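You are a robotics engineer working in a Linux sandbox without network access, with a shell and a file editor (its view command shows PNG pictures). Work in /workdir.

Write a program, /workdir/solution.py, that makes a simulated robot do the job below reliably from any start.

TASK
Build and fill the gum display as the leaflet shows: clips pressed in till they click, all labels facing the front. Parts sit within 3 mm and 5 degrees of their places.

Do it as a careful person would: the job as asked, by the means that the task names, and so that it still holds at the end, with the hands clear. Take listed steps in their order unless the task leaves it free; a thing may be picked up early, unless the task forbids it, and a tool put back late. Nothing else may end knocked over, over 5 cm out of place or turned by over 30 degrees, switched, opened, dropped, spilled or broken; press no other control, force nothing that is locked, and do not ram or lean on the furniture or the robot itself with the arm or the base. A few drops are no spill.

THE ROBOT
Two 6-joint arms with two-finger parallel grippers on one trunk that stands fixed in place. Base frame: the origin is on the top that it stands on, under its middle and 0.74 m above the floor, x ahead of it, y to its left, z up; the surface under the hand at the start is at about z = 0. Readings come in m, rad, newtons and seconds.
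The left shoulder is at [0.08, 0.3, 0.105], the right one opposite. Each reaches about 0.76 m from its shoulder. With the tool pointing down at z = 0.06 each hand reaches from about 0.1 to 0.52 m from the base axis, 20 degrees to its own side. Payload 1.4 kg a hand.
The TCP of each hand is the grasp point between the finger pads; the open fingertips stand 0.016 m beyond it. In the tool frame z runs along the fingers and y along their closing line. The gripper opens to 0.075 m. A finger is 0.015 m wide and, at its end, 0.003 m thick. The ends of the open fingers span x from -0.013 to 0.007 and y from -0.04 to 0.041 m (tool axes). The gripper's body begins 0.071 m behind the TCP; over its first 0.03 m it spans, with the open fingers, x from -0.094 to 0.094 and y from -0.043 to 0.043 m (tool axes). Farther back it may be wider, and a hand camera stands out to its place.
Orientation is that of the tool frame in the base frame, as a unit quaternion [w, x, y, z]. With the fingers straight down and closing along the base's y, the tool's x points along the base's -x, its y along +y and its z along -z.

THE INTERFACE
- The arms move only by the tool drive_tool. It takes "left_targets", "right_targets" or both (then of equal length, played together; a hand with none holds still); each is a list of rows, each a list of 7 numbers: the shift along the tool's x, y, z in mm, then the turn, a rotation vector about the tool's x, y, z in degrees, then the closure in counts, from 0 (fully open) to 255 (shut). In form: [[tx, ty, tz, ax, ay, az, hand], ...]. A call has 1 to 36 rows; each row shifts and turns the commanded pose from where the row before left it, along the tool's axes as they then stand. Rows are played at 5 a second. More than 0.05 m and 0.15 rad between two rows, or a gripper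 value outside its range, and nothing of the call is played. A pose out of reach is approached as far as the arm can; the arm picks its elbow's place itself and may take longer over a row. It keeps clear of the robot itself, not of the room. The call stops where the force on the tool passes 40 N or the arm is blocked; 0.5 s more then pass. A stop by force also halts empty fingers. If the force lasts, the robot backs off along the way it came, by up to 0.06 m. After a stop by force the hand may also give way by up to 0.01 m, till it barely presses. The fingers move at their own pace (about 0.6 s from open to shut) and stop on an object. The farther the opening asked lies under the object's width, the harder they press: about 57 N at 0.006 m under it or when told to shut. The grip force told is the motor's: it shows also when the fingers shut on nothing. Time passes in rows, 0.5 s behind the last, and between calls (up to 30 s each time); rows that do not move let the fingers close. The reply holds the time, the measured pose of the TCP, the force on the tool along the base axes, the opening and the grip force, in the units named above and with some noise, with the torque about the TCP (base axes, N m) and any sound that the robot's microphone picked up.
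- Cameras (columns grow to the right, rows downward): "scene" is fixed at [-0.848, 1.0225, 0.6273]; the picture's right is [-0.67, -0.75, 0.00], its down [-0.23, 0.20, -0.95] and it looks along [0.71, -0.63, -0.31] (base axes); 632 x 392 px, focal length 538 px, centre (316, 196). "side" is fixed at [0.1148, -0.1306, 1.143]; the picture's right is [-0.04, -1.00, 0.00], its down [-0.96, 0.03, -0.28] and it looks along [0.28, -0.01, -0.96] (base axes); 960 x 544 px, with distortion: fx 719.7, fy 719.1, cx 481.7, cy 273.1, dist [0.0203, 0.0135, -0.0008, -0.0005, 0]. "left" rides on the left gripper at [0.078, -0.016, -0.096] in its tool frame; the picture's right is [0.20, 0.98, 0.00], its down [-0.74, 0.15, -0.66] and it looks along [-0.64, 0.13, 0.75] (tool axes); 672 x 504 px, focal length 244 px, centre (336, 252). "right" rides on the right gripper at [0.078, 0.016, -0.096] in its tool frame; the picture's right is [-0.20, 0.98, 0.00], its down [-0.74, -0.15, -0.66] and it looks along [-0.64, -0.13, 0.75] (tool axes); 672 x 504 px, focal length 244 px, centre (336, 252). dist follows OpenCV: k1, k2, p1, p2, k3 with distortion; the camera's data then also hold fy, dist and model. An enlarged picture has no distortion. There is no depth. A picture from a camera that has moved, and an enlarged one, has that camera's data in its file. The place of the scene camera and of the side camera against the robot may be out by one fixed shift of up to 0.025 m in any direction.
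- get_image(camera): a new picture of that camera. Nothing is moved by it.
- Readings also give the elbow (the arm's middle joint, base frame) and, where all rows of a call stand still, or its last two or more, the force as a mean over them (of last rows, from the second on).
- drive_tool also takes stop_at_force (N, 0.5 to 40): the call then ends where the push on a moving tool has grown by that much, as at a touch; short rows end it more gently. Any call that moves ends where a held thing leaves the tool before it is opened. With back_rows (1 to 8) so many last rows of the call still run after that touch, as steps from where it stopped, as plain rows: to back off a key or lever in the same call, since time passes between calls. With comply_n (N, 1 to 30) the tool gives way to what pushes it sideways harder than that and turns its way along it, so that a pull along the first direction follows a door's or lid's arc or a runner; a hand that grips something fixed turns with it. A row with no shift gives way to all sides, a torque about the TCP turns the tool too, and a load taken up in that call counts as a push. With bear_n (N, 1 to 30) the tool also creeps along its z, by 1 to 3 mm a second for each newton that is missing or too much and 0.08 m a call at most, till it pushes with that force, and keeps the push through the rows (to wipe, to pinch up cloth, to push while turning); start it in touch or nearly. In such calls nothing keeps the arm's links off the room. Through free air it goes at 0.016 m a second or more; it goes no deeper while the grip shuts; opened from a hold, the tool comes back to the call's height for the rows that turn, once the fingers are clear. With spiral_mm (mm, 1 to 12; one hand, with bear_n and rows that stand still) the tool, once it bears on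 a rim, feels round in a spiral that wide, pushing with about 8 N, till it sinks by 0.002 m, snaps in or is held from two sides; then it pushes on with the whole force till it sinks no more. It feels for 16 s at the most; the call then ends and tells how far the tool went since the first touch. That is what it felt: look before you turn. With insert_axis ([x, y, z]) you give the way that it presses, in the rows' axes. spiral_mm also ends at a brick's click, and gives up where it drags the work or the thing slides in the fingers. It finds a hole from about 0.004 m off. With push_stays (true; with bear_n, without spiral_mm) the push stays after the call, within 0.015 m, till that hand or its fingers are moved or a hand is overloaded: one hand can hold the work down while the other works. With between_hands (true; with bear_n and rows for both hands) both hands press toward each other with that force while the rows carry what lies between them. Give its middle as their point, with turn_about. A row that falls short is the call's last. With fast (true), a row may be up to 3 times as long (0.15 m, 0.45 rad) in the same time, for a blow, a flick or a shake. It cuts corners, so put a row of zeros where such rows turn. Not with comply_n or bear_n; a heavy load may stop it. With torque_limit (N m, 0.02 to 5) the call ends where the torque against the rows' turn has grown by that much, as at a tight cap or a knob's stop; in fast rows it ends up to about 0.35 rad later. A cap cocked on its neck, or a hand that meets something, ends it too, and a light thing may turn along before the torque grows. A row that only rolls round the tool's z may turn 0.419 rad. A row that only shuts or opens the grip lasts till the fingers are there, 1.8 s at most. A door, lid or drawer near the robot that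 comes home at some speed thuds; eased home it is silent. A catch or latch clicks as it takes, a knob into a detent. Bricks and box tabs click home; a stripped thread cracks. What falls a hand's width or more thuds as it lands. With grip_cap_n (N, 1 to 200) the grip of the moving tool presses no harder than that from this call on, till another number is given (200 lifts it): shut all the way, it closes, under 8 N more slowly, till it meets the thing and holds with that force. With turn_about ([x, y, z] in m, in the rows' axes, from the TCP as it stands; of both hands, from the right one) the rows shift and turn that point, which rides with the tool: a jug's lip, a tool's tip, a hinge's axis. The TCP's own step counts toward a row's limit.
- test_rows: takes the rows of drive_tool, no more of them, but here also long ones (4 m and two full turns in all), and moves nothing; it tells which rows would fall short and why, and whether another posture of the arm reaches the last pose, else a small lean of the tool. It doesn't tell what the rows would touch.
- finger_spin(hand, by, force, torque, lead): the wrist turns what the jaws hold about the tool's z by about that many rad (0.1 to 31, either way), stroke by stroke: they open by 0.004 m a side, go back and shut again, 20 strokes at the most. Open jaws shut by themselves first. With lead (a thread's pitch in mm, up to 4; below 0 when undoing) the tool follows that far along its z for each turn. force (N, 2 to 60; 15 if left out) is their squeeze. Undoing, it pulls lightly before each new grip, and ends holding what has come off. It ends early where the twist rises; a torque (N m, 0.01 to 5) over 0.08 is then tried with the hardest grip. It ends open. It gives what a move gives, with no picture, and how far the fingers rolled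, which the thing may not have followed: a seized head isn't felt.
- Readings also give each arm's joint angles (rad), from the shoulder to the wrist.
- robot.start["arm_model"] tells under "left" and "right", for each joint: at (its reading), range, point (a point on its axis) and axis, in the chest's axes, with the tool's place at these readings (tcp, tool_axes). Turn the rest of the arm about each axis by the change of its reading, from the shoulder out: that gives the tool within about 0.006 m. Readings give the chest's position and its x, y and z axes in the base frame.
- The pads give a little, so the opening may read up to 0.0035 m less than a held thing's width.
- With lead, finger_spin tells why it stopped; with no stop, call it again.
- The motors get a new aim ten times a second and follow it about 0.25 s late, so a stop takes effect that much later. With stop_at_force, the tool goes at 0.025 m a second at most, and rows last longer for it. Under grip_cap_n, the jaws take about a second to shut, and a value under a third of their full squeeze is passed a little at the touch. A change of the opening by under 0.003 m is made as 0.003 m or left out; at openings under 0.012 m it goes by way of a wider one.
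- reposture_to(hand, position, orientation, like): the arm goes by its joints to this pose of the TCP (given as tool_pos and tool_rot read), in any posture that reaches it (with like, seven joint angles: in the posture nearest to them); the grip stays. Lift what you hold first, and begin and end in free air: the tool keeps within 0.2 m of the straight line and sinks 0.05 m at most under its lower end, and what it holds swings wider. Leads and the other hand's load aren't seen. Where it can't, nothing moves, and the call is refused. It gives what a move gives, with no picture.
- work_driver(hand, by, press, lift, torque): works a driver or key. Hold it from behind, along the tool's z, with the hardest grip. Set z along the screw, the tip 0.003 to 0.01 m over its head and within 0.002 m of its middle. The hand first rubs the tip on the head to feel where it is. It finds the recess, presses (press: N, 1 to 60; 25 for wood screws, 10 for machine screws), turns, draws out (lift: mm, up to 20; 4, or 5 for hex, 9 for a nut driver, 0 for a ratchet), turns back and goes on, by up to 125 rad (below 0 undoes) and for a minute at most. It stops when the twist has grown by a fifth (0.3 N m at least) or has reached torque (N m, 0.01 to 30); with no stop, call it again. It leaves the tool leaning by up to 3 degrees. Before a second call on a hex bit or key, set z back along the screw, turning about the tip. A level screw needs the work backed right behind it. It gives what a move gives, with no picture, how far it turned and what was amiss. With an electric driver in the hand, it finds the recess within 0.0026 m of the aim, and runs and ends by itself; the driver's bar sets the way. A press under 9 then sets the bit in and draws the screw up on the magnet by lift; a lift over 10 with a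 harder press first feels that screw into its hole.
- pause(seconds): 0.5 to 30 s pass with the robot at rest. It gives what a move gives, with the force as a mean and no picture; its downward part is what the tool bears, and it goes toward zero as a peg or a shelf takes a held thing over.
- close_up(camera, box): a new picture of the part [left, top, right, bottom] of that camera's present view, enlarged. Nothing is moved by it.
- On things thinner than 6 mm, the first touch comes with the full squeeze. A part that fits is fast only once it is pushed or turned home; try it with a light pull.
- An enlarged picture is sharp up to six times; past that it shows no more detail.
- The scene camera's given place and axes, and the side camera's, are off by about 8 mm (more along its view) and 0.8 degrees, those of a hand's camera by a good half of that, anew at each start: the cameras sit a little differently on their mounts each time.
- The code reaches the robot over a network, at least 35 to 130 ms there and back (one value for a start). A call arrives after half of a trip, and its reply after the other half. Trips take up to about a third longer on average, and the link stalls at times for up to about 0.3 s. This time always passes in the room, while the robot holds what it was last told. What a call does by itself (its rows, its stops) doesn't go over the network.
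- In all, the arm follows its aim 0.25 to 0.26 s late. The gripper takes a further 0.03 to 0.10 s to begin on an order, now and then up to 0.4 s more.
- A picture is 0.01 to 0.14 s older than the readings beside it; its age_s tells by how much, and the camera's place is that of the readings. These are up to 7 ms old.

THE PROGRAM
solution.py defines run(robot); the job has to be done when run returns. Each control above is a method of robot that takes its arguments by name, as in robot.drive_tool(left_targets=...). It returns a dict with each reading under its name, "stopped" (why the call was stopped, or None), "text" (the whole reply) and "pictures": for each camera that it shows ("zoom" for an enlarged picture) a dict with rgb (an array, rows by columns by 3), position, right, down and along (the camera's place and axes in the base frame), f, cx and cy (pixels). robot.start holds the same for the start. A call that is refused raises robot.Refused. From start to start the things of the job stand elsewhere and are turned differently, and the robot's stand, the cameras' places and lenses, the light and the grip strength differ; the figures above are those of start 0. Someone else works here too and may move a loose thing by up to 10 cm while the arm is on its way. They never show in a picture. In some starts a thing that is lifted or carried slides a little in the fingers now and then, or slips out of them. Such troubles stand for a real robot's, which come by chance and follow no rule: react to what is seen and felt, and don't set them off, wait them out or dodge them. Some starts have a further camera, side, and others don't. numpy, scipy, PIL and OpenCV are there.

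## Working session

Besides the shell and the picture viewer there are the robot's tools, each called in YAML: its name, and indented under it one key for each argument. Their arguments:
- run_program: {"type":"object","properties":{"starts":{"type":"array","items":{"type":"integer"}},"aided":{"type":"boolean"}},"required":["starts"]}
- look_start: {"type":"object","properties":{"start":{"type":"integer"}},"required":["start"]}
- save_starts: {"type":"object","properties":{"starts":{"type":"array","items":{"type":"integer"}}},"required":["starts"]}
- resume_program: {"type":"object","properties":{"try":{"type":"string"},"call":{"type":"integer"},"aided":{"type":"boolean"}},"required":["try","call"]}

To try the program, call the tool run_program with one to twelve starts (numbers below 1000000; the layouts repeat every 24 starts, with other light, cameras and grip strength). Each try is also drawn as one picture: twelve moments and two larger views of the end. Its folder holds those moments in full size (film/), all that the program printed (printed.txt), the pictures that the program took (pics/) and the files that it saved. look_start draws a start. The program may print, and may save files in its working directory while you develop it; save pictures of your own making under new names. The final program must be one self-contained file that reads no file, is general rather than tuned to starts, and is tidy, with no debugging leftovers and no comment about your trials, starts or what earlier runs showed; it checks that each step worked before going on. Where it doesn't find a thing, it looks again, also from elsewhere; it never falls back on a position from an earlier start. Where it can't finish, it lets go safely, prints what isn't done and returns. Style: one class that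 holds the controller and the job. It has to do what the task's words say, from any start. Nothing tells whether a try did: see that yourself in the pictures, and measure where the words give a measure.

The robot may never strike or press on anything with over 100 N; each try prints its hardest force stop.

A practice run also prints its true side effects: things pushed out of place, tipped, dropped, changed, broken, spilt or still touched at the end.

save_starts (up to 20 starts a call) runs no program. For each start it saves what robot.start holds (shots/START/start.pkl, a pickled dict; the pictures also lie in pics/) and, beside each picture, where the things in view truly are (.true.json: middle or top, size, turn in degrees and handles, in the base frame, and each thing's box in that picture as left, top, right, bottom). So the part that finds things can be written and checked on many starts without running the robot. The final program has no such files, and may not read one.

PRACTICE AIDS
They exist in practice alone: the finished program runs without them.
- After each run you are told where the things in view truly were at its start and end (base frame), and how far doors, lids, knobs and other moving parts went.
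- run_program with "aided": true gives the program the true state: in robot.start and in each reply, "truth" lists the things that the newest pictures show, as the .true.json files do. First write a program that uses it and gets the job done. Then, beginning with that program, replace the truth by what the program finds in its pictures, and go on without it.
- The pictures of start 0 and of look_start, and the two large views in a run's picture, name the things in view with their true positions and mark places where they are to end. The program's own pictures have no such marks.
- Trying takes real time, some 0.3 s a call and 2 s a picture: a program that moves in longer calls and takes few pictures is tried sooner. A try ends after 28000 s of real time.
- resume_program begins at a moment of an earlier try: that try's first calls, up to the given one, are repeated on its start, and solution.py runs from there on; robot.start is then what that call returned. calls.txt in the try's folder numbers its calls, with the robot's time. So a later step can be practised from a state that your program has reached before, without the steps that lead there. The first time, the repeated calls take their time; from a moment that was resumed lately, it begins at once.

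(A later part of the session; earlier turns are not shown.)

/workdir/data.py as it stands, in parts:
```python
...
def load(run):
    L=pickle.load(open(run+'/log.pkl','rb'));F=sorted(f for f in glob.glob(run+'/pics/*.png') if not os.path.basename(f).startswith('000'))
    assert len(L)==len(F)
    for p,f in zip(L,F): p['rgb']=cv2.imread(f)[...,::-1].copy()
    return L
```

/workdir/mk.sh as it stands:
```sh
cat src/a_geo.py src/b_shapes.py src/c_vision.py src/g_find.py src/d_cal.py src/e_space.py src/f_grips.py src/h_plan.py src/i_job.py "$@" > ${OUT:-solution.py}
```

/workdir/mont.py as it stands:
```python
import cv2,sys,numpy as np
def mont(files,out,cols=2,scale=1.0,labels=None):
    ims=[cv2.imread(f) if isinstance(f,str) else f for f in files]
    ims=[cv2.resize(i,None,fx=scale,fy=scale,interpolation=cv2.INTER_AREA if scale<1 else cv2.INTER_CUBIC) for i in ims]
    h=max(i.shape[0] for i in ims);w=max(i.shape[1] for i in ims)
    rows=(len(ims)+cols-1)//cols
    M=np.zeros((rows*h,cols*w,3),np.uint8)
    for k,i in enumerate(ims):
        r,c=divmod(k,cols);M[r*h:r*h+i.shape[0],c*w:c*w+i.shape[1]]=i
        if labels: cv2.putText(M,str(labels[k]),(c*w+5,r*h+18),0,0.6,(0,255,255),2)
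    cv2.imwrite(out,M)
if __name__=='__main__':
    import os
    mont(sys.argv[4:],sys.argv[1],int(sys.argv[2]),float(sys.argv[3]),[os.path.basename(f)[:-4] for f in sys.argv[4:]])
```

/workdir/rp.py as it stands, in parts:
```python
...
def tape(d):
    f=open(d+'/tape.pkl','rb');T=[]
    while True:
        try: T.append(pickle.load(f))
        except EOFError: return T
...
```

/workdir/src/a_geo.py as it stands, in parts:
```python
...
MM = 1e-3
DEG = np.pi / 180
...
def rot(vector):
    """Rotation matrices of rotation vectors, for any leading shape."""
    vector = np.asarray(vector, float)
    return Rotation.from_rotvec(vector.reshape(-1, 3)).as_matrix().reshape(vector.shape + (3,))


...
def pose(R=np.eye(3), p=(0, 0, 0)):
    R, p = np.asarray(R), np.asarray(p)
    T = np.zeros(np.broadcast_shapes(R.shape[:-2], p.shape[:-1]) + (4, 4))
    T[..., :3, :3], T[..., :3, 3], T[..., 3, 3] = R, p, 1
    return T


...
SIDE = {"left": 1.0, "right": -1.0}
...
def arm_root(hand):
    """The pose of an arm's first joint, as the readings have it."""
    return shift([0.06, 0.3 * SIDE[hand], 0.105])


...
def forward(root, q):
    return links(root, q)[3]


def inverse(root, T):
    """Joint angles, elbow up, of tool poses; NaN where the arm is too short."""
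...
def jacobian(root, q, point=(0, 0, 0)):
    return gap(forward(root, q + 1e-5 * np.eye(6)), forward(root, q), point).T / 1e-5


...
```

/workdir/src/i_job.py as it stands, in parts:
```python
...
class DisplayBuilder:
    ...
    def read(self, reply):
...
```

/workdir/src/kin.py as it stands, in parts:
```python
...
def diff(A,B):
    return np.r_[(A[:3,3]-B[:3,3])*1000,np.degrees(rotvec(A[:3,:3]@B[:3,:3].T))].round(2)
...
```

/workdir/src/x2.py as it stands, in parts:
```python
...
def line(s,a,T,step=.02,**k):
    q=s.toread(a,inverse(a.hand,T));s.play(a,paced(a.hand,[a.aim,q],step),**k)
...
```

```bash
cd /workdir && R=runs/019_start0; python mont.py v/a.png 2 1 $R/fit_0340_rail.jpg $R/fit_0341_base.jpg $R/fit_0376_rail.jpg $R/fit_0377_base.jpg; grep -h "press\|DONE\|PLACE" $R/log.txt | sed -n 1,60p | cut -c1-140
```

```text
61 118s PLACE divider (-99,10,9 y90 t0) cpu 29
79 154s   press 4 False [-1.1  0.4  0.9  0.5  0.1  0.1] [-1.1, -1.0, 5.1]
80 157s   press 14 False [-1.9  0.2 -1.   0.4  0.4  0.1] [-2.0, -0.8, 12.6]
81 160s   press 22 True [-2.6  0.7 -3.4  0.2  0.4  0.3] [-0.3, 0.5, 21.2]
84 163s DONE divider clicked
84 163s PLACE divider (-33,10,9 y90 t0) cpu 31
105 184s   press 4 False [ 0.8  0.6  0.6 -0.1 -0.4  0. ] [1.7, 0.7, 6.5]
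106 186s   press 14 True [ 1.3  0.6 -2.  -0.1 -0.5 -0.1] [0.7, 0.2, 13.4]
109 190s DONE divider clicked
109 190s PLACE divider (33,10,9 y90 t0) cpu 33
141 232s   press 4 False [-0.4 -0.5  0.9 -0.3  0.2  0.1] [-2.5, -0.1, 5.5]
142 234s   press 14 False [-1.2 -0.3 -1.  -0.3  0.4  0.2] [-0.8, 0.1, 13.8]
143 237s   press 22 True [-1.3 -0.3 -3.4 -0.1  0.5  0.2] [-0.3, 0.2, 19.8]
146 241s DONE divider clicked
146 241s PLACE divider (99,10,9 y90 t0) cpu 36
183 288s   press 4 False [-0.4  0.1  0.1  0.   0.1  0.2] [-7.4, -0.7, 2.0]
184 290s   press 14 False [-1.2  0.7 -1.5 -0.   0.3  0.2] [-2.0, -0.4, 10.5]
185 293s   press 22 False [-1.6  1.1 -3.1  0.3  0.5  0.2] [-0.4, -1.4, 19.4]
186 295s   press 28 True [-4.   2.4 -6.4  0.2  1.3  0.3] [-0.4, -0.6, 24.1]
189 299s DONE divider clicked
189 299s PLACE pusher (-66,59,9 y0 t0) cpu 38
228 347s   press 4 False [ 1.  -0.8  3.5  0.2  0.1 -0.1] [-6.0, -1.5, 2.7]
237 355s   press 4 False [ 0.6 -0.6  0.2  0.1 -0.2 -0. ] [-0.5, 0.1, 4.1]
238 358s   press 14 False [ 1.  -3.6 -2.3 -0.4 -0.5 -0.1] [-0.5, 0.1, 14.6]
239 360s   press 22 True [ 1.2 -4.6 -5.7 -1.1 -0.6 -0.2] [-1.0, -2.0, 20.1]
242 364s DONE pusher clicked
242 364s PLACE pusher (0,59,9 y0 t0) cpu 41
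272 407s   press 4 False [-0.3 -1.   0.6 -0.1 -0.1  0.2] [1.0, 0.7, 4.2]
273 410s   press 14 False [ 0.  -3.4 -2.1 -0.9 -0.3  0.1] [-5.9, -2.6, 12.1]
274 412s   press 22 True [-1.7 -4.  -4.6 -1.2  0.   0.2] [-0.6, -0.7, 19.6]
277 416s DONE pusher clicked
277 416s PLACE pusher (66,59,9 y0 t0) cpu 43
310 461s   press 4 False [ 1.1  0.1  4.8  0.3 -0.3 -0.2] [2.2, 1.3, 7.3]
318 468s   press 4 False [-1.1 -0.6  0.8 -0.2 -0.2  0. ] [-1.1, -0.6, 3.8]
319 471s   press 14 False [-0.5 -2.1 -1.7 -0.8 -0.2  0.2] [2.4, 0.3, 14.6]
320 473s   press 22 True [-0.8 -3.5 -4.5 -1.1 -0.2  0.3] [1.4, -0.2, 19.3]
323 477s DONE pusher clicked
323 477s PLACE rail (0,-62,9 y0 t0) cpu 45
347 504s   press 4 False [-4.1 -0.4  1.4 -0.   0.7  0.1] [5.8, -8.9, 6.5]
348 508s   press 14 False [-6.1 -2.2 -3.3  0.4  1.6 -0.2] [-3.5, 3.5, 13.1]
349 511s   press 22 False [-8.8 -3.5 -7.1 -0.   2.4 -0.4] [-3.9, 4.2, 20.3]
350 514s   press 28 False [-11.6  -4.3 -15.1  -0.3   3.3  -0.5] [-5.2, 5.8, 24.1]
351 516s   press 32 False [-12.   -4.8 -15.8  -0.3   3.3  -0.4] [0.9, -0.7, 30.1]
352 519s TROUBLE the left arm was stopped: stopped in row 8 (left hand): the arm was blocked; the commanded pose is now the measured one adv
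355 524s   press 2 False [ -5.  -10.3   4.5  -2.5   1.5  -0.2] [0.7, -0.3, 2.9]
360 533s PLACE rail (0,-62,9 y0 t0) cpu 48
380 556s   press 4 False [-2.   2.7  1.7  0.2  0.7  0. ] [-4.7, -2.3, 4.8]
381 558s   press 14 False [-1.5  3.8  0.4  0.5  0.8  0.2] [0.7, -0.7, 15.6]
382 561s   press 22 False [-1.9  6.3 -1.5  1.2  1.   0.2] [0.0, 0.1, 21.6]
383 563s   press 28 False [-2.4  9.  -5.7  2.2  1.2  0. ] [-0.4, 0.2, 25.6]
384 565s   press 32 False [-2.6  9.3 -6.2  1.9  1.3 -0. ] [0.7, 1.2, 29.0]
385 567s   press 35 False [-2.6  9.7 -6.9  2.1  1.6  0.1] [0.6, 0.2, 32.8]
388 571s DONE rail NOCLICK
388 571s PLACE mint ticket (-66,-90,9 y0 t0) cpu 49
424 616s   press 4 False [-0.9 -2.   3.2 -0.4 -0.  -0. ] [2.3, -2.5, 6.1]
433 624s   press 4 False [-1.2 -1.8  0.4 -0.6  0.1 -0.1] [1.1, -0.4, 2.9]
434 626s   press 14 False [-3.1 -1.4 -1.7 -0.9  0.5  0. ] [-1.0, 1.9, 13.0]
435 629s   press 22 True [-5.6 -3.5 -5.4 -1.1  1.3 -0.2] [1.4, -2.1, 20.1]
438 633s DONE mint ticket clicked
438 633s PLACE strawberry ticket (0,-90,9 y0 t0) cpu 52
```

View /workdir/v/a.png

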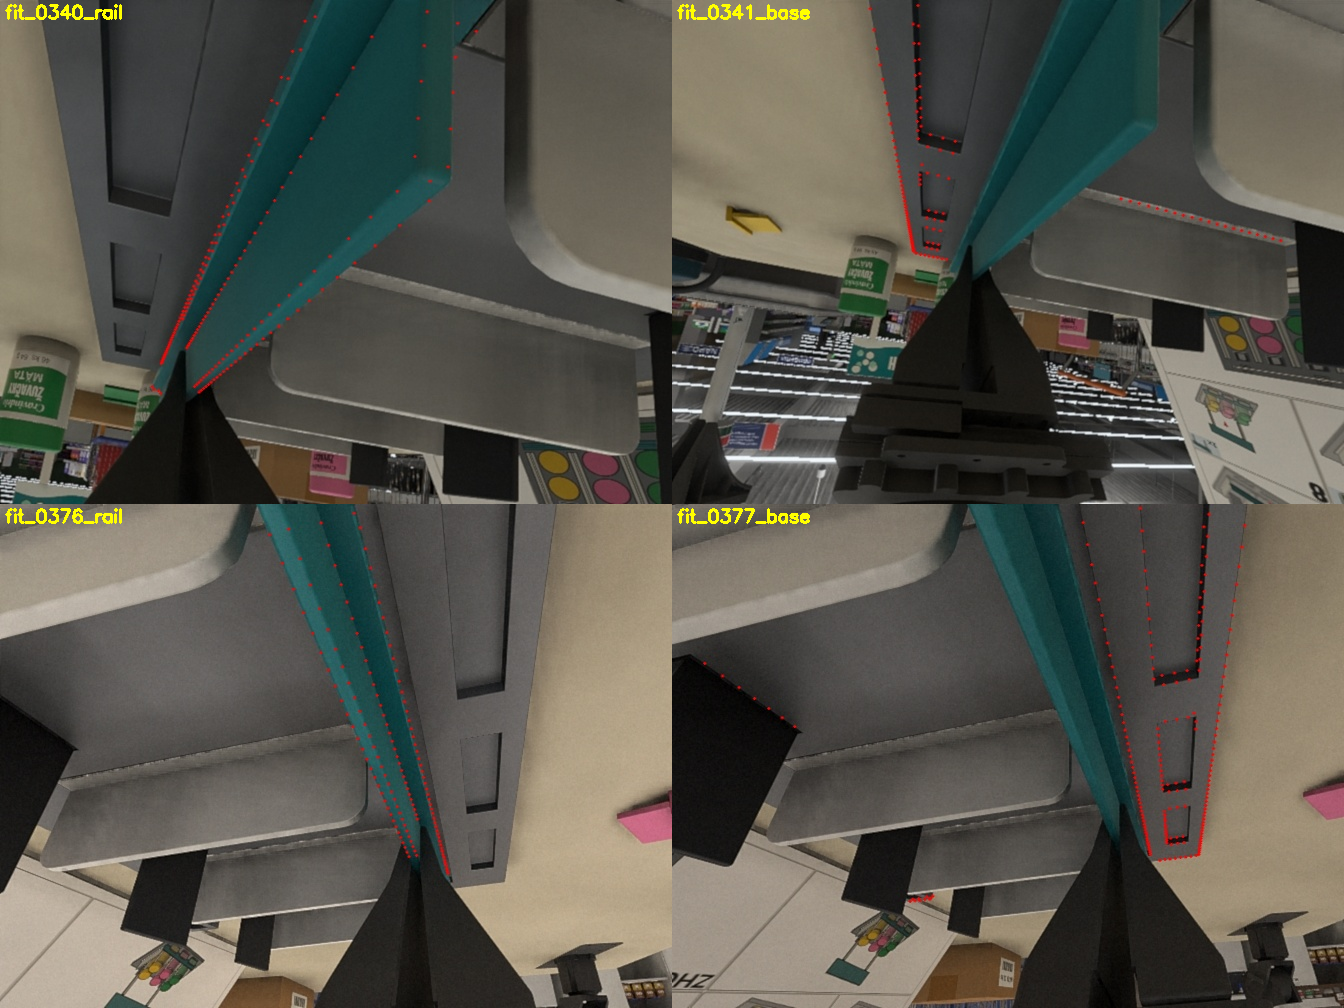

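```bash
cd /workdir && R=runs/019_start0; sed -n '343,358p;407,421p;452,490p' $R/log.txt | cut -c1-170; python mont.py v/a.png 3 0.7 $(ls $R/fit_05[3-5]*pot.jpg | tail -4) $R/fit_055*base.jpg $(ls $R/fit_07*sign.jpg | tail -3) $(ls $R/fit_07*base.jpg | tail -1)
```

```text
535 762s PLACE mint pot (-66,19,14 y0 t0) cpu 59
535 762s  plan mint pot (333,-357,0 y14 t0) right tip(0,0,61) dir[-0.  -0.3 -1. ] w45 seat (-66,19,14 y180 t0) cost 1.0 0.3s
535 762s  plan mint pot (427,-359,0 y0 t0) right tip(0,0,61) dir[-0.  -0.3 -1. ] w45 seat (-66,19,14 y180 t0) cost 1.1 0.2s
538 764s    fit r mint pot q0.83 [ 0.   1.7 -1.4 -0.1  0.1  6.5] sd [0.1 0.1 0.2 0.2 0.1 0.5]
538 764s  plan mint pot (329,-359,-1 y21 t0) right tip(0,0,61) dir[-0.  -0.3 -1. ] w45 seat (-66,19,14 y180 t0) cost 1.0 0.2s
538 764s  grasp right tip(0,0,61) dir[-0.  -0.3 -1. ] w45
540 766s    fit r mint pot q0.86 [-0.1  0.8 -0.6 -0.1 -0.1  0.5] sd [0.  0.1 0.2 0.1 0.1 0.4]
542 768s   settle 1 [ 0.9  0.3  0.4 -0.1  0.   0.4]
543 769s   shut right 44.8 57.0
545 771s    fit r mint pot q0.78 [ 0.  -0.1  0.6  0.5 -0.1 -0.3] sd [0.1 0.1 0.2 0.2 0.1 0.4]
545 771s  plan mint pot (331,-359,29 y22 t0) right tip(0,0,60) dir[-0.  -0.3 -1. ] w45 seat (-66,19,14 y180 t0) cost 0.6 0.2s
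548 775s    fit r mint pot q0.80 [-0.1  0.2  0.2 -0.1  0.2  0.1] sd [0.1 0.  0.2 0.1 0.2 0.4]
549 775s    fit r base q0.92 [-0.   0.3  0.1 -0.   0.1 -0.7] sd [0.1 0.2 0.3 0.2 0.2 0.1]
553 779s   settle 3 [-0.1  0.2 -1.8  0.   0.1  0.2]
554 781s   press 1.5 False [-0.4  1.9 -0.9  0.3  0.1 -0.1] [0.1, -0.3, -0.7]
557 784s DONE mint pot 
628 873s PLACE mint pot (-66,-30,14 y0 t0) cpu 70
628 873s  plan mint pot (427,-363,0 y0 t0) right tip(0,0,61) dir[-0.  -0.3 -1. ] w45 seat (-66,-30,14 y180 t0) cost 1.0 0.2s
631 874s    fit r mint pot q0.86 [   1.4    0.4   -1.2    0.1   -0.3 -106.2] sd [0.1 0.1 0.2 0.1 0.2 0.3]
631 874s  plan mint pot (428,-362,-1 y-106 t0) right tip(0,0,61) dir[ 0.   0.3 -1. ] w45 seat (-66,-30,14 y0 t0) cost 0.9 0.2s
631 874s  grasp right tip(0,0,61) dir[ 0.   0.3 -1. ] w45
633 877s    fit r mint pot q0.83 [-0.6  0.   0.3  0.2  0.4 -0.2] sd [0.1 0.1 0.2 0.1 0.1 0.4]
636 880s   settle 2 [ 0.2 -0.4  0.1  0.1  0.1 -0.2]
637 881s   shut right 44.8 56.8
639 882s    fit r mint pot q0.80 [-0.3  0.1  0.8 -0.  -0.1  0.1] sd [0.1 0.1 0.1 0.1 0.2 0.4]
639 882s  plan mint pot (426,-364,28 y-106 t0) right tip(0,1,60) dir[-0.   0.3 -1. ] w45 seat (-66,-30,14 y0 t0) cost 0.6 0.1s
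642 886s    fit r mint pot q0.81 [-0.2 -0.   0.1 -0.1  0.3  0.2] sd [0.1 0.  0.2 0.1 0.2 0.4]
643 886s    fit r base q0.89 [ 0.2 -0.3  0.1 -0.3 -0.4 -0.9] sd [0.  0.4 0.5 0.4 0.3 0.1]
646 889s   settle 2 [ 0.1  0.4 -0.2 -0.1 -0.3  0.2]
647 891s   press 1.5 False [-0.1 -2.  -0.1 -0.2 -0.2  0.1] [1.6, 0.0, 0.8]
650 894s DONE mint pot 
700 950s PLACE sign (0,92,14 y0 t0) cpu 75
700 950s  plan sign (427,-540,4 y-173 t0) right tip(20,0,133) dir[-0.5  0.  -0.9] w3 pass (289,86,47 y-50 t24) cost 5.6 0.1s
703 954s    fit r sign q0.70 [-0.4 -0.2  0.7  0.   0.3 -0.1] sd [0.2 0.2 0.2 0.1 0.1 0.1]
703 954s  plan sign (426,-541,4 y-173 t0) right tip(20,0,133) dir[-0.5  0.  -0.9] w3 pass (289,86,47 y-50 t24) cost 5.6 0.1s
703 954s  grasp right tip(20,0,133) dir[-0.5  0.  -0.9] w3
705 957s    fit r sign q0.82 [-1.3 -0.3  2.6 -0.3 -0.2  0. ] sd [0.7 0.1 0.7 0.  0.2 0. ]
710 962s   settle 4 [-1.1 -1.1  0.6 -0.3 -0.  -0.3]
711 963s   shut right 3.2 57.1
713 964s    fit r sign q0.77 [ 1.4  1.7 -2.2  0.1  0.1  0.3] sd [0.4 0.  0.3 0.  0.1 0. ]
713 964s  plan sign (426,-542,36 y-173 t0) right tip(22,0,136) dir[-0.5  0.  -0.9] w3 pass (289,86,47 y-50 t24) cost 5.1 0.1s
714 970s  grasp left tip(-61,0,134) dir[ 0.9  0.  -0.5] w3
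716 974s    fit l sign q0.73 [-4.9  3.1  3.1 -0.5 -0.5 -0.7] sd [1.  0.9 0.5 0.1 0.1 0.1]
719 977s   settle 2 [-0.7 -0.4  0.7 -0.3 -0.2 -0. ]
720 978s   shut left 3.2 56.9
725 987s    fit l sign q0.70 [-3.1  1.6  2.1 -0.3 -0.5  0. ] sd [0.8 0.7 0.3 0.2 0.2 0.1]
725 987s    fit l sign q0.73 [-4.1  3.   2.  -0.7 -0.9 -0.1] sd [0.7 0.7 0.3 0.2 0.1 0.1]
725 987s  plan sign (284,82,43 y-52 t22) left tip(-56,1,134) dir[ 0.9 -0.  -0.5] w3 seat (0,92,14 y0 t0) cost 1.4 0.0s
728 991s    fit l sign q0.73 [ 0.6  1.2 -0.7 -0.3 -0.2  0.2] sd [0.3 0.9 0.4 0.2 0.1 0.1]
729 991s    fit l base q0.92 [ 1.1 -1.4  0.   0.  -0.1 -0.2] sd [1.6 4.  2.8 0.5 1.  1.1]
736 997s   settle 6 [ 2.5 -3.4  0.4 -0.4 -0.5 -0.3]
737 1001s   press 4 False [ 1.4 -4.4  3.1 -0.6 -0.5 -0.4] [1.6, -2.0, 4.1]
739 1002s    fit l sign q0.77 [ 1.5 -2.5 -1.9 -0.3 -0.1  0.1] sd [0.3 0.9 0.5 0.3 0.1 0.1]
740 1002s    fit l base q0.92 [ 1.8 -0.6 -0.  -0.1  0.  -0.8] sd [1.2 3.1 2.5 0.6 1.  0.5]
747 1009s   settle 6 [ 0.7  0.2  2.1 -0.1 -0.2 -0.1]
748 1012s   press 4 False [ 4.7 -5.5 -0.3 -0.9 -0.7 -0.8] [-2.8, 1.4, 1.1]
751 1017s DONE sign 
752 1021s END[ WARN:0@0.018] global loadsave.cpp:275 findDecoder imread_('runs/019_start0/fit_055*base.jpg'): can't open/read file: check file path/integrity
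Traceback (most recent call last):
  File "/workdir/mont.py", line 14, in <module>
    mont(sys.argv[4:],sys.argv[1],int(sys.argv[2]),float(sys.argv[3]),[os.path.basename(f)[:-4] for f in sys.argv[4:]])
    ~~~~^^^^^^^^^^^^^^^^^^^^^^^^^^^^^^^^^^^^^^^^^^^^^^^^^^^^^^^^^^^^^^^^^^^^^^^^^^^^^^^^^^^^^^^^^^^^^^^^^^^^^^^^^^^^^^^
  File "/workdir/mont.py", line 4, in mont
    ims=[cv2.resize(i,None,fx=scale,fy=scale,interpolation=cv2.INTER_AREA if scale<1 else cv2.INTER_CUBIC) for i in ims]
         ~~~~~~~~~~^^^^^^^^^^^^^^^^^^^^^^^^^^^^^^^^^^^^^^^^^^^^^^^^^^^^^^^^^^^^^^^^^^^^^^^^^^^^^^^^^^^^^^^
cv2.error: OpenCV(4.12.0) /io/opencv/modules/imgproc/src/resize.cpp:4208: error: (-215:Assertion failed) !ssize.empty() in function 'resize'
```

View /workdir/v/a.png

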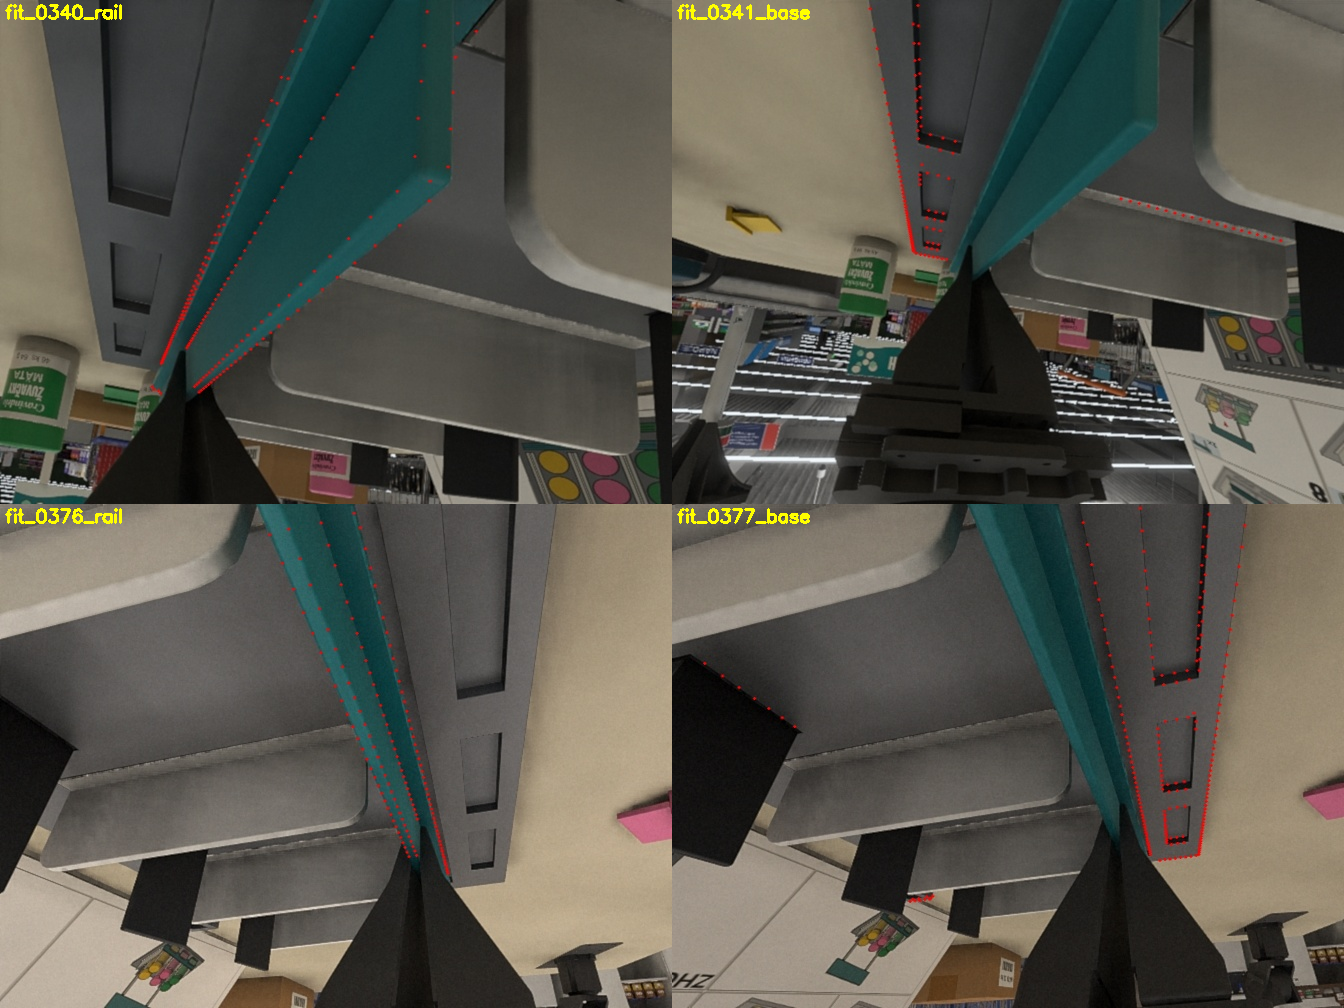

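```bash
cd /workdir && R=runs/019_start0; python mont.py v/a.png 3 0.8 $R/fit_0538_pot.jpg $R/fit_0548_pot.jpg $R/fit_0549_base.jpg $R/fit_0713_sign.jpg $R/fit_0739_sign.jpg $R/fit_0740_base.jpg; ls $R/film; cat $R/printed.txt | tail -5; ls $R | grep -v fit_
```

```text
00_0s.png
01_44s.png
02_80s.png
03_137s.png
04_190s.png
05_267s.png
06_331s.png
07_457s.png
08_629s.png
09_822s.png
10_912s.png
11_1021s.png
calls.txt
film
film.png
log.txt
pics
printed.txt
sight.pkl
solution.py
stock0.pkl
tape.pkl
```

View /workdir/v/a.png

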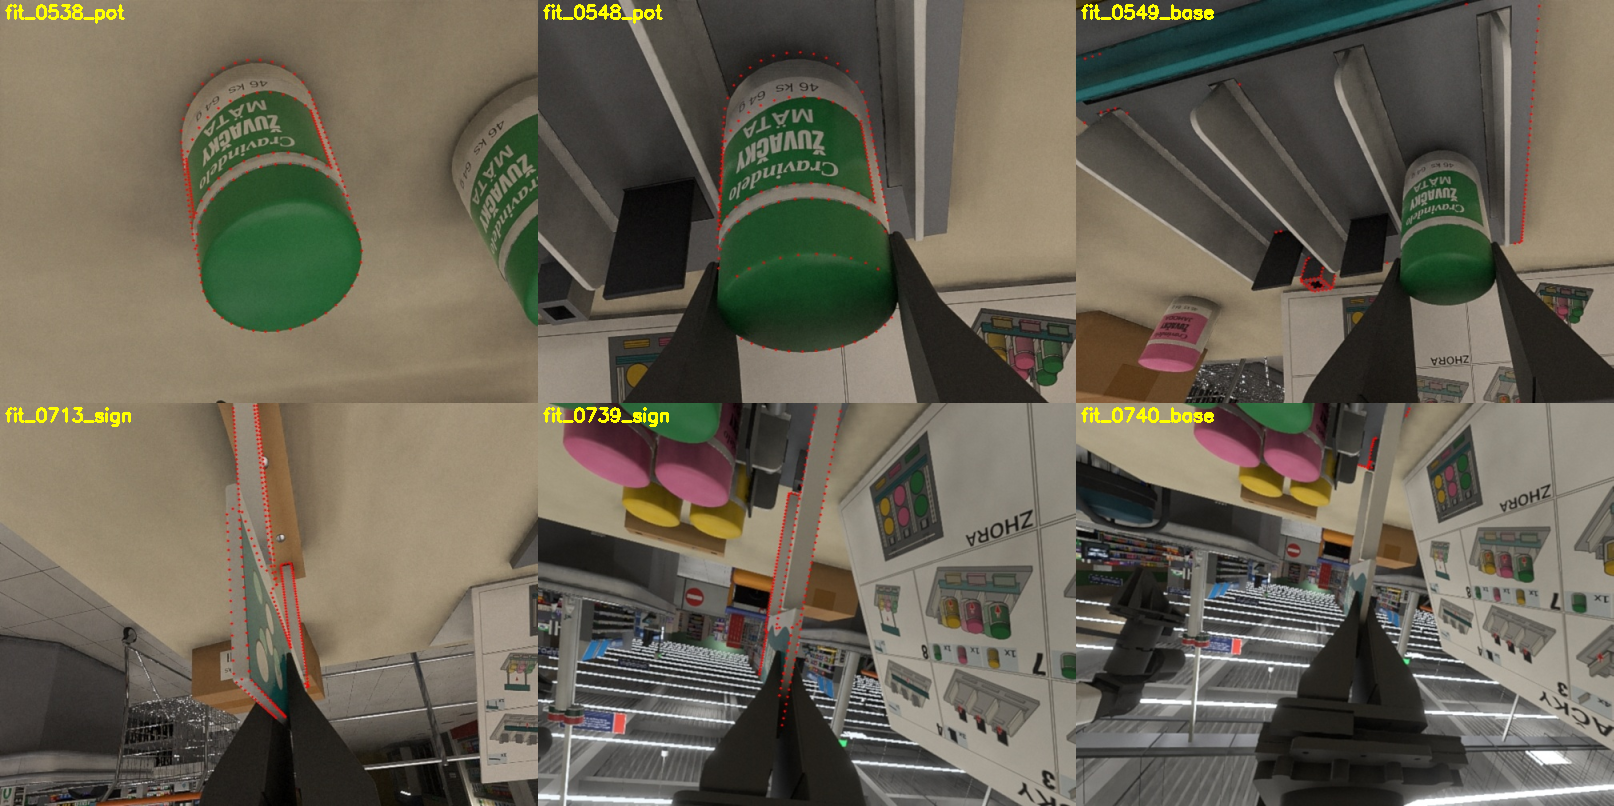

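```bash
cd /workdir && R=runs/019_start0; S=runs/019_start18; ls $S/fit_0[6-8]*sign.jpg | tr '\n' ' '; python mont.py v/a.png 2 1.1 $R/fit_0703_sign.jpg $R/fit_0705_sign.jpg $R/fit_0716_sign.jpg $(ls $S/fit_0[6-8]*sign.jpg | head -1); cat tr.py; python - <<'E'
import json
for t in json.load(open('/workdir/shots/0/pics/000_side.true.json')) if 0 else []: print(t)
import glob
print(glob.glob('/workdir/shots/0/*'),glob.glob('/workdir/shots/0/pics/*'))
E
```

```text
runs/019_start18/fit_0783_sign.jpg runs/019_start18/fit_0785_sign.jpg runs/019_start18/fit_0790_sign.jpg runs/019_start18/fit_0793_sign.jpg runs/019_start18/fit_0804_sign.jpg runs/019_start18/fit_0807_sign.jpg runs/019_start18/fit_0818_sign.jpg runs/019_start18/fit_0820_sign.jpg runs/019_start18/fit_0828_sign.jpg runs/019_start18/fit_0831_sign.jpg runs/019_start18/fit_0842_sign.jpg runs/019_start18/fit_0844_sign.jpg runs/019_start18/fit_0850_sign.jpg runs/019_start18/fit_0853_sign.jpg runs/019_start18/fit_0864_sign.jpg runs/019_start18/fit_0866_sign.jpg runs/019_start18/fit_0873_sign.jpg runs/019_start18/fit_0876_sign.jpg import json,glob
def truth(s):
    T={}
    for f in glob.glob(f'shots/{s}/pics/*.true.json'):
        for t in json.load(open(f))['things']:
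            T[(t['name'],tuple(t.get('centre',t.get('top'))))]=t
    return sorted(T.values(),key=lambda t:t['name'])
if __name__=='__main__':
    import collections
    A=collections.defaultdict(list)
    for s in range(24):
        for t in truth(s):
            A[t['name']].append((s,t))
    for n in A:
        print(n,set(tuple(t['size']) for s,t in A[n]), set(k for s,t in A[n] for k in t))
        print('  ','; '.join(f"{s}:{int(t['centre'][0]*1000)},{int(t['centre'][1]*1000)},{int(t['centre'][2]*1000)} y{int(t['yaw'])} t{t['tilt']}" for s,t in A[n]))
['/workdir/shots/0/start.pkl', '/workdir/shots/0/pics'] ['/workdir/shots/0/pics/000_scene.png', '/workdir/shots/0/pics/000_left.json', '/workdir/shots/0/pics/000_left.png', '/workdir/shots/0/pics/000_side.true.json', '/workdir/shots/0/pics/000_scene.json', '/workdir/shots/0/pics/000_scene.true.json', '/workdir/shots/0/pics/000_right.true.json', '/workdir/shots/0/pics/000_right.png', '/workdir/shots/0/pics/000_left.true.json', '/workdir/shots/0/pics/000_side.json', '/workdir/shots/0/pics/000_right.json', '/workdir/shots/0/pics/000_side.png']
```

View /workdir/v/a.png

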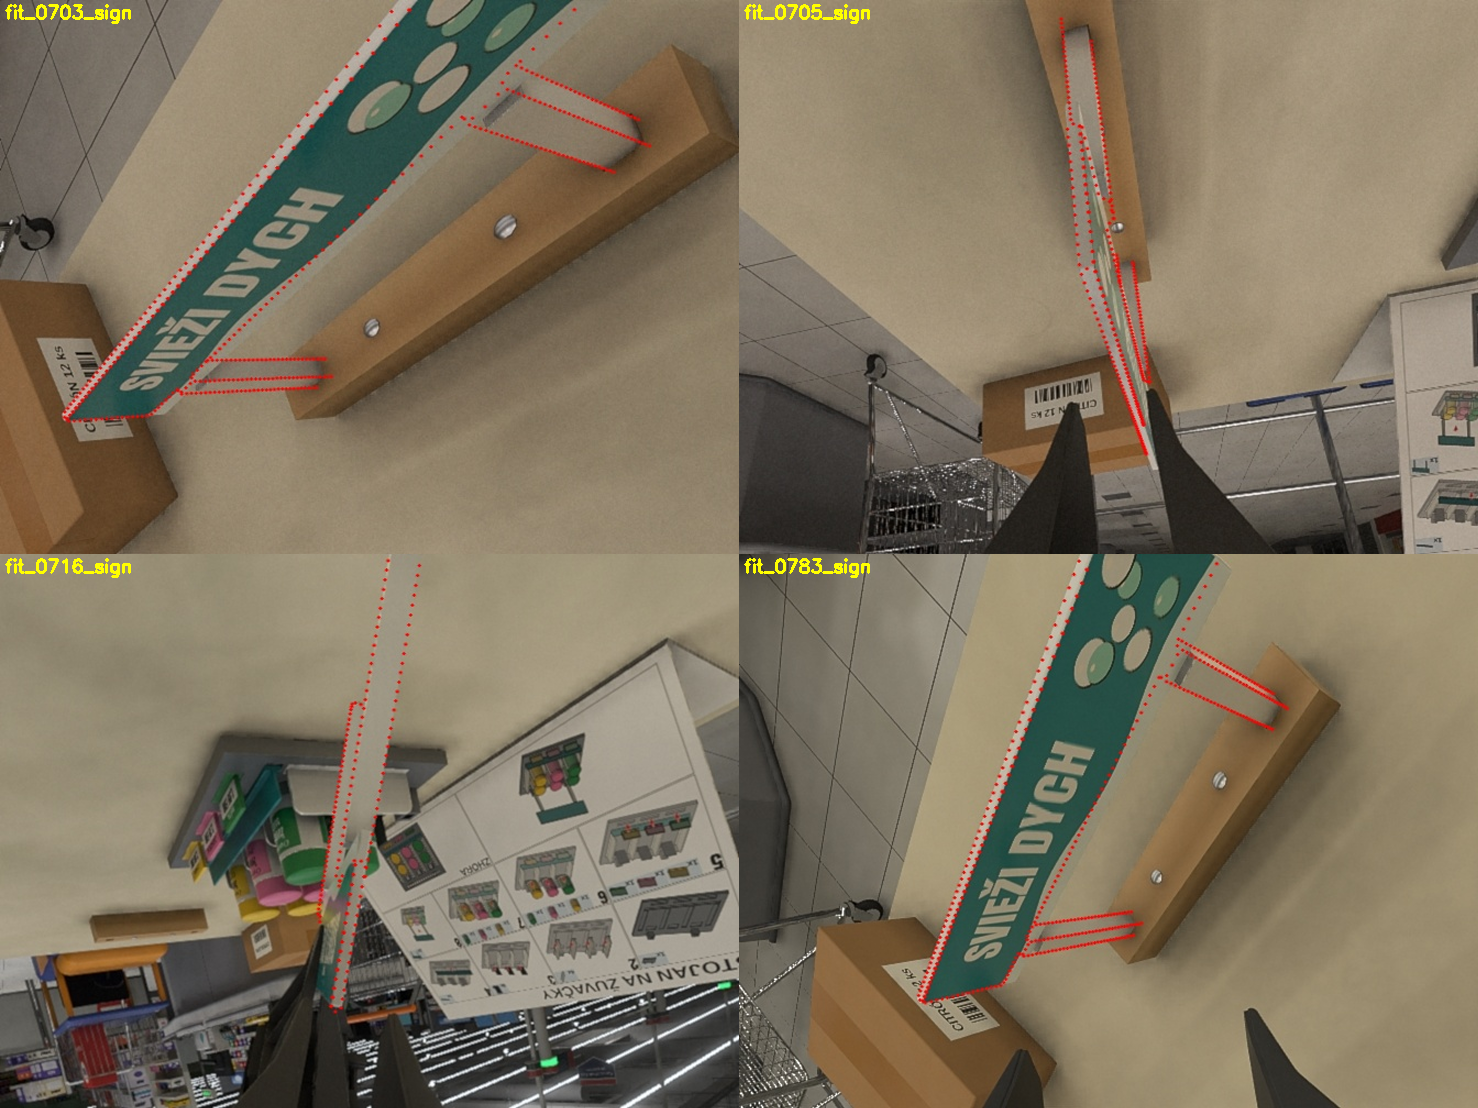

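```bash
cd /workdir && cat > fr.py <<'E'
exec(open('/workdir/rp.py').read())
def readq(r,hand):
    q=(np.delete(r[hand+'_joint angles'],2)-[0,0,0,0,np.pi/2,0])*np.where([1,0,0,0,1,1],-SIDE[hand],1)
    ro=r[hand+'_tool_pos']-forward(arm_root(hand),q)[:3,3]
    return q+np.linalg.pinv(jacobian(arm_root(hand),q)[:3])@ro
def moves(d):
    T=tape(d);r=T[0][2];C={h:forward(arm_root(h),readq(r,h)) for h in SIDE};Q={h:readq(r,h) for h in SIDE};out={h:[] for h in SIDE};ok={h:False for h in SIDE}
    for n,(name,k,r) in enumerate(T):
        if name=='reposture_to':
            h=k['hand'];C[h]=pose(Rotation.from_quat(np.roll(k['orientation'],-1)).as_matrix(),k['position']);ok[h]=True;Q[h]=readq(r,h)
        if name=='drive_tool' and 'refused' not in r:
            for h in SIDE:
                if h+'_targets' in k:
                    A=[C[h]]
                    for w in k[h+'_targets']: A.append(A[-1]@pose(rot(np.array(w[3:6])*DEG),np.array(w[:3])*MM))
                    C[h]=A[-1];q=readq(r,h)
                    if r['stopped']: ok[h]=False
                    if ok[h]: out[h].append(Record(n=n,aims=inverse(arm_root(h),np.array(A)),q0=Q[h],q=q,t=r['time_s'],F=r[h+'_contact_force'],op=r[h+'_opening']))
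                    Q[h]=q
    return out
if __name__=='__main__':
    W=260;im=np.full((4*W,6*W,3),255,np.uint8);row=0
    for d in sys.argv[1:]:
        M=moves(d)
        for h in SIDE:
            for m in M[h]:
                dith=len(m.aims)>5 and (np.diff(m.aims[-5:,0])[1:]*np.diff(m.aims[-5:,0])[:-1]<0).all()
                if dith: continue
                for j in range(6):
                    dq=(m.q-m.q0)[j]/DEG;lag=(m.aims[-1]-m.q)[j]/DEG
                    if abs(m.q-m.q0).max()>.3: dq=(m.aims[-1]-m.aims[-3])[j]/DEG;col=(200,0,0)
                    else: col=(0,0,200)
                    cv2.circle(im,(int(j*W+W/2+np.arcsinh(dq/.1)*20),int(row*W+W/2-np.clip(lag,-1.25,1.25)*100)),1,col,-1)
            for j in range(6):
                cv2.rectangle(im,(j*W,row*W),(j*W+W,row*W+W),0);cv2.line(im,(j*W,row*W+W//2),(j*W+W,row*W+W//2),(180,180,180));cv2.line(im,(j*W+W//2,row*W),(j*W+W//2,row*W+W),(180,180,180))
            row+=1
    cv2.imwrite('v/a.png',im)
E
python fr.py runs/019_start0 runs/019_start18
```

```text
(no output)
```

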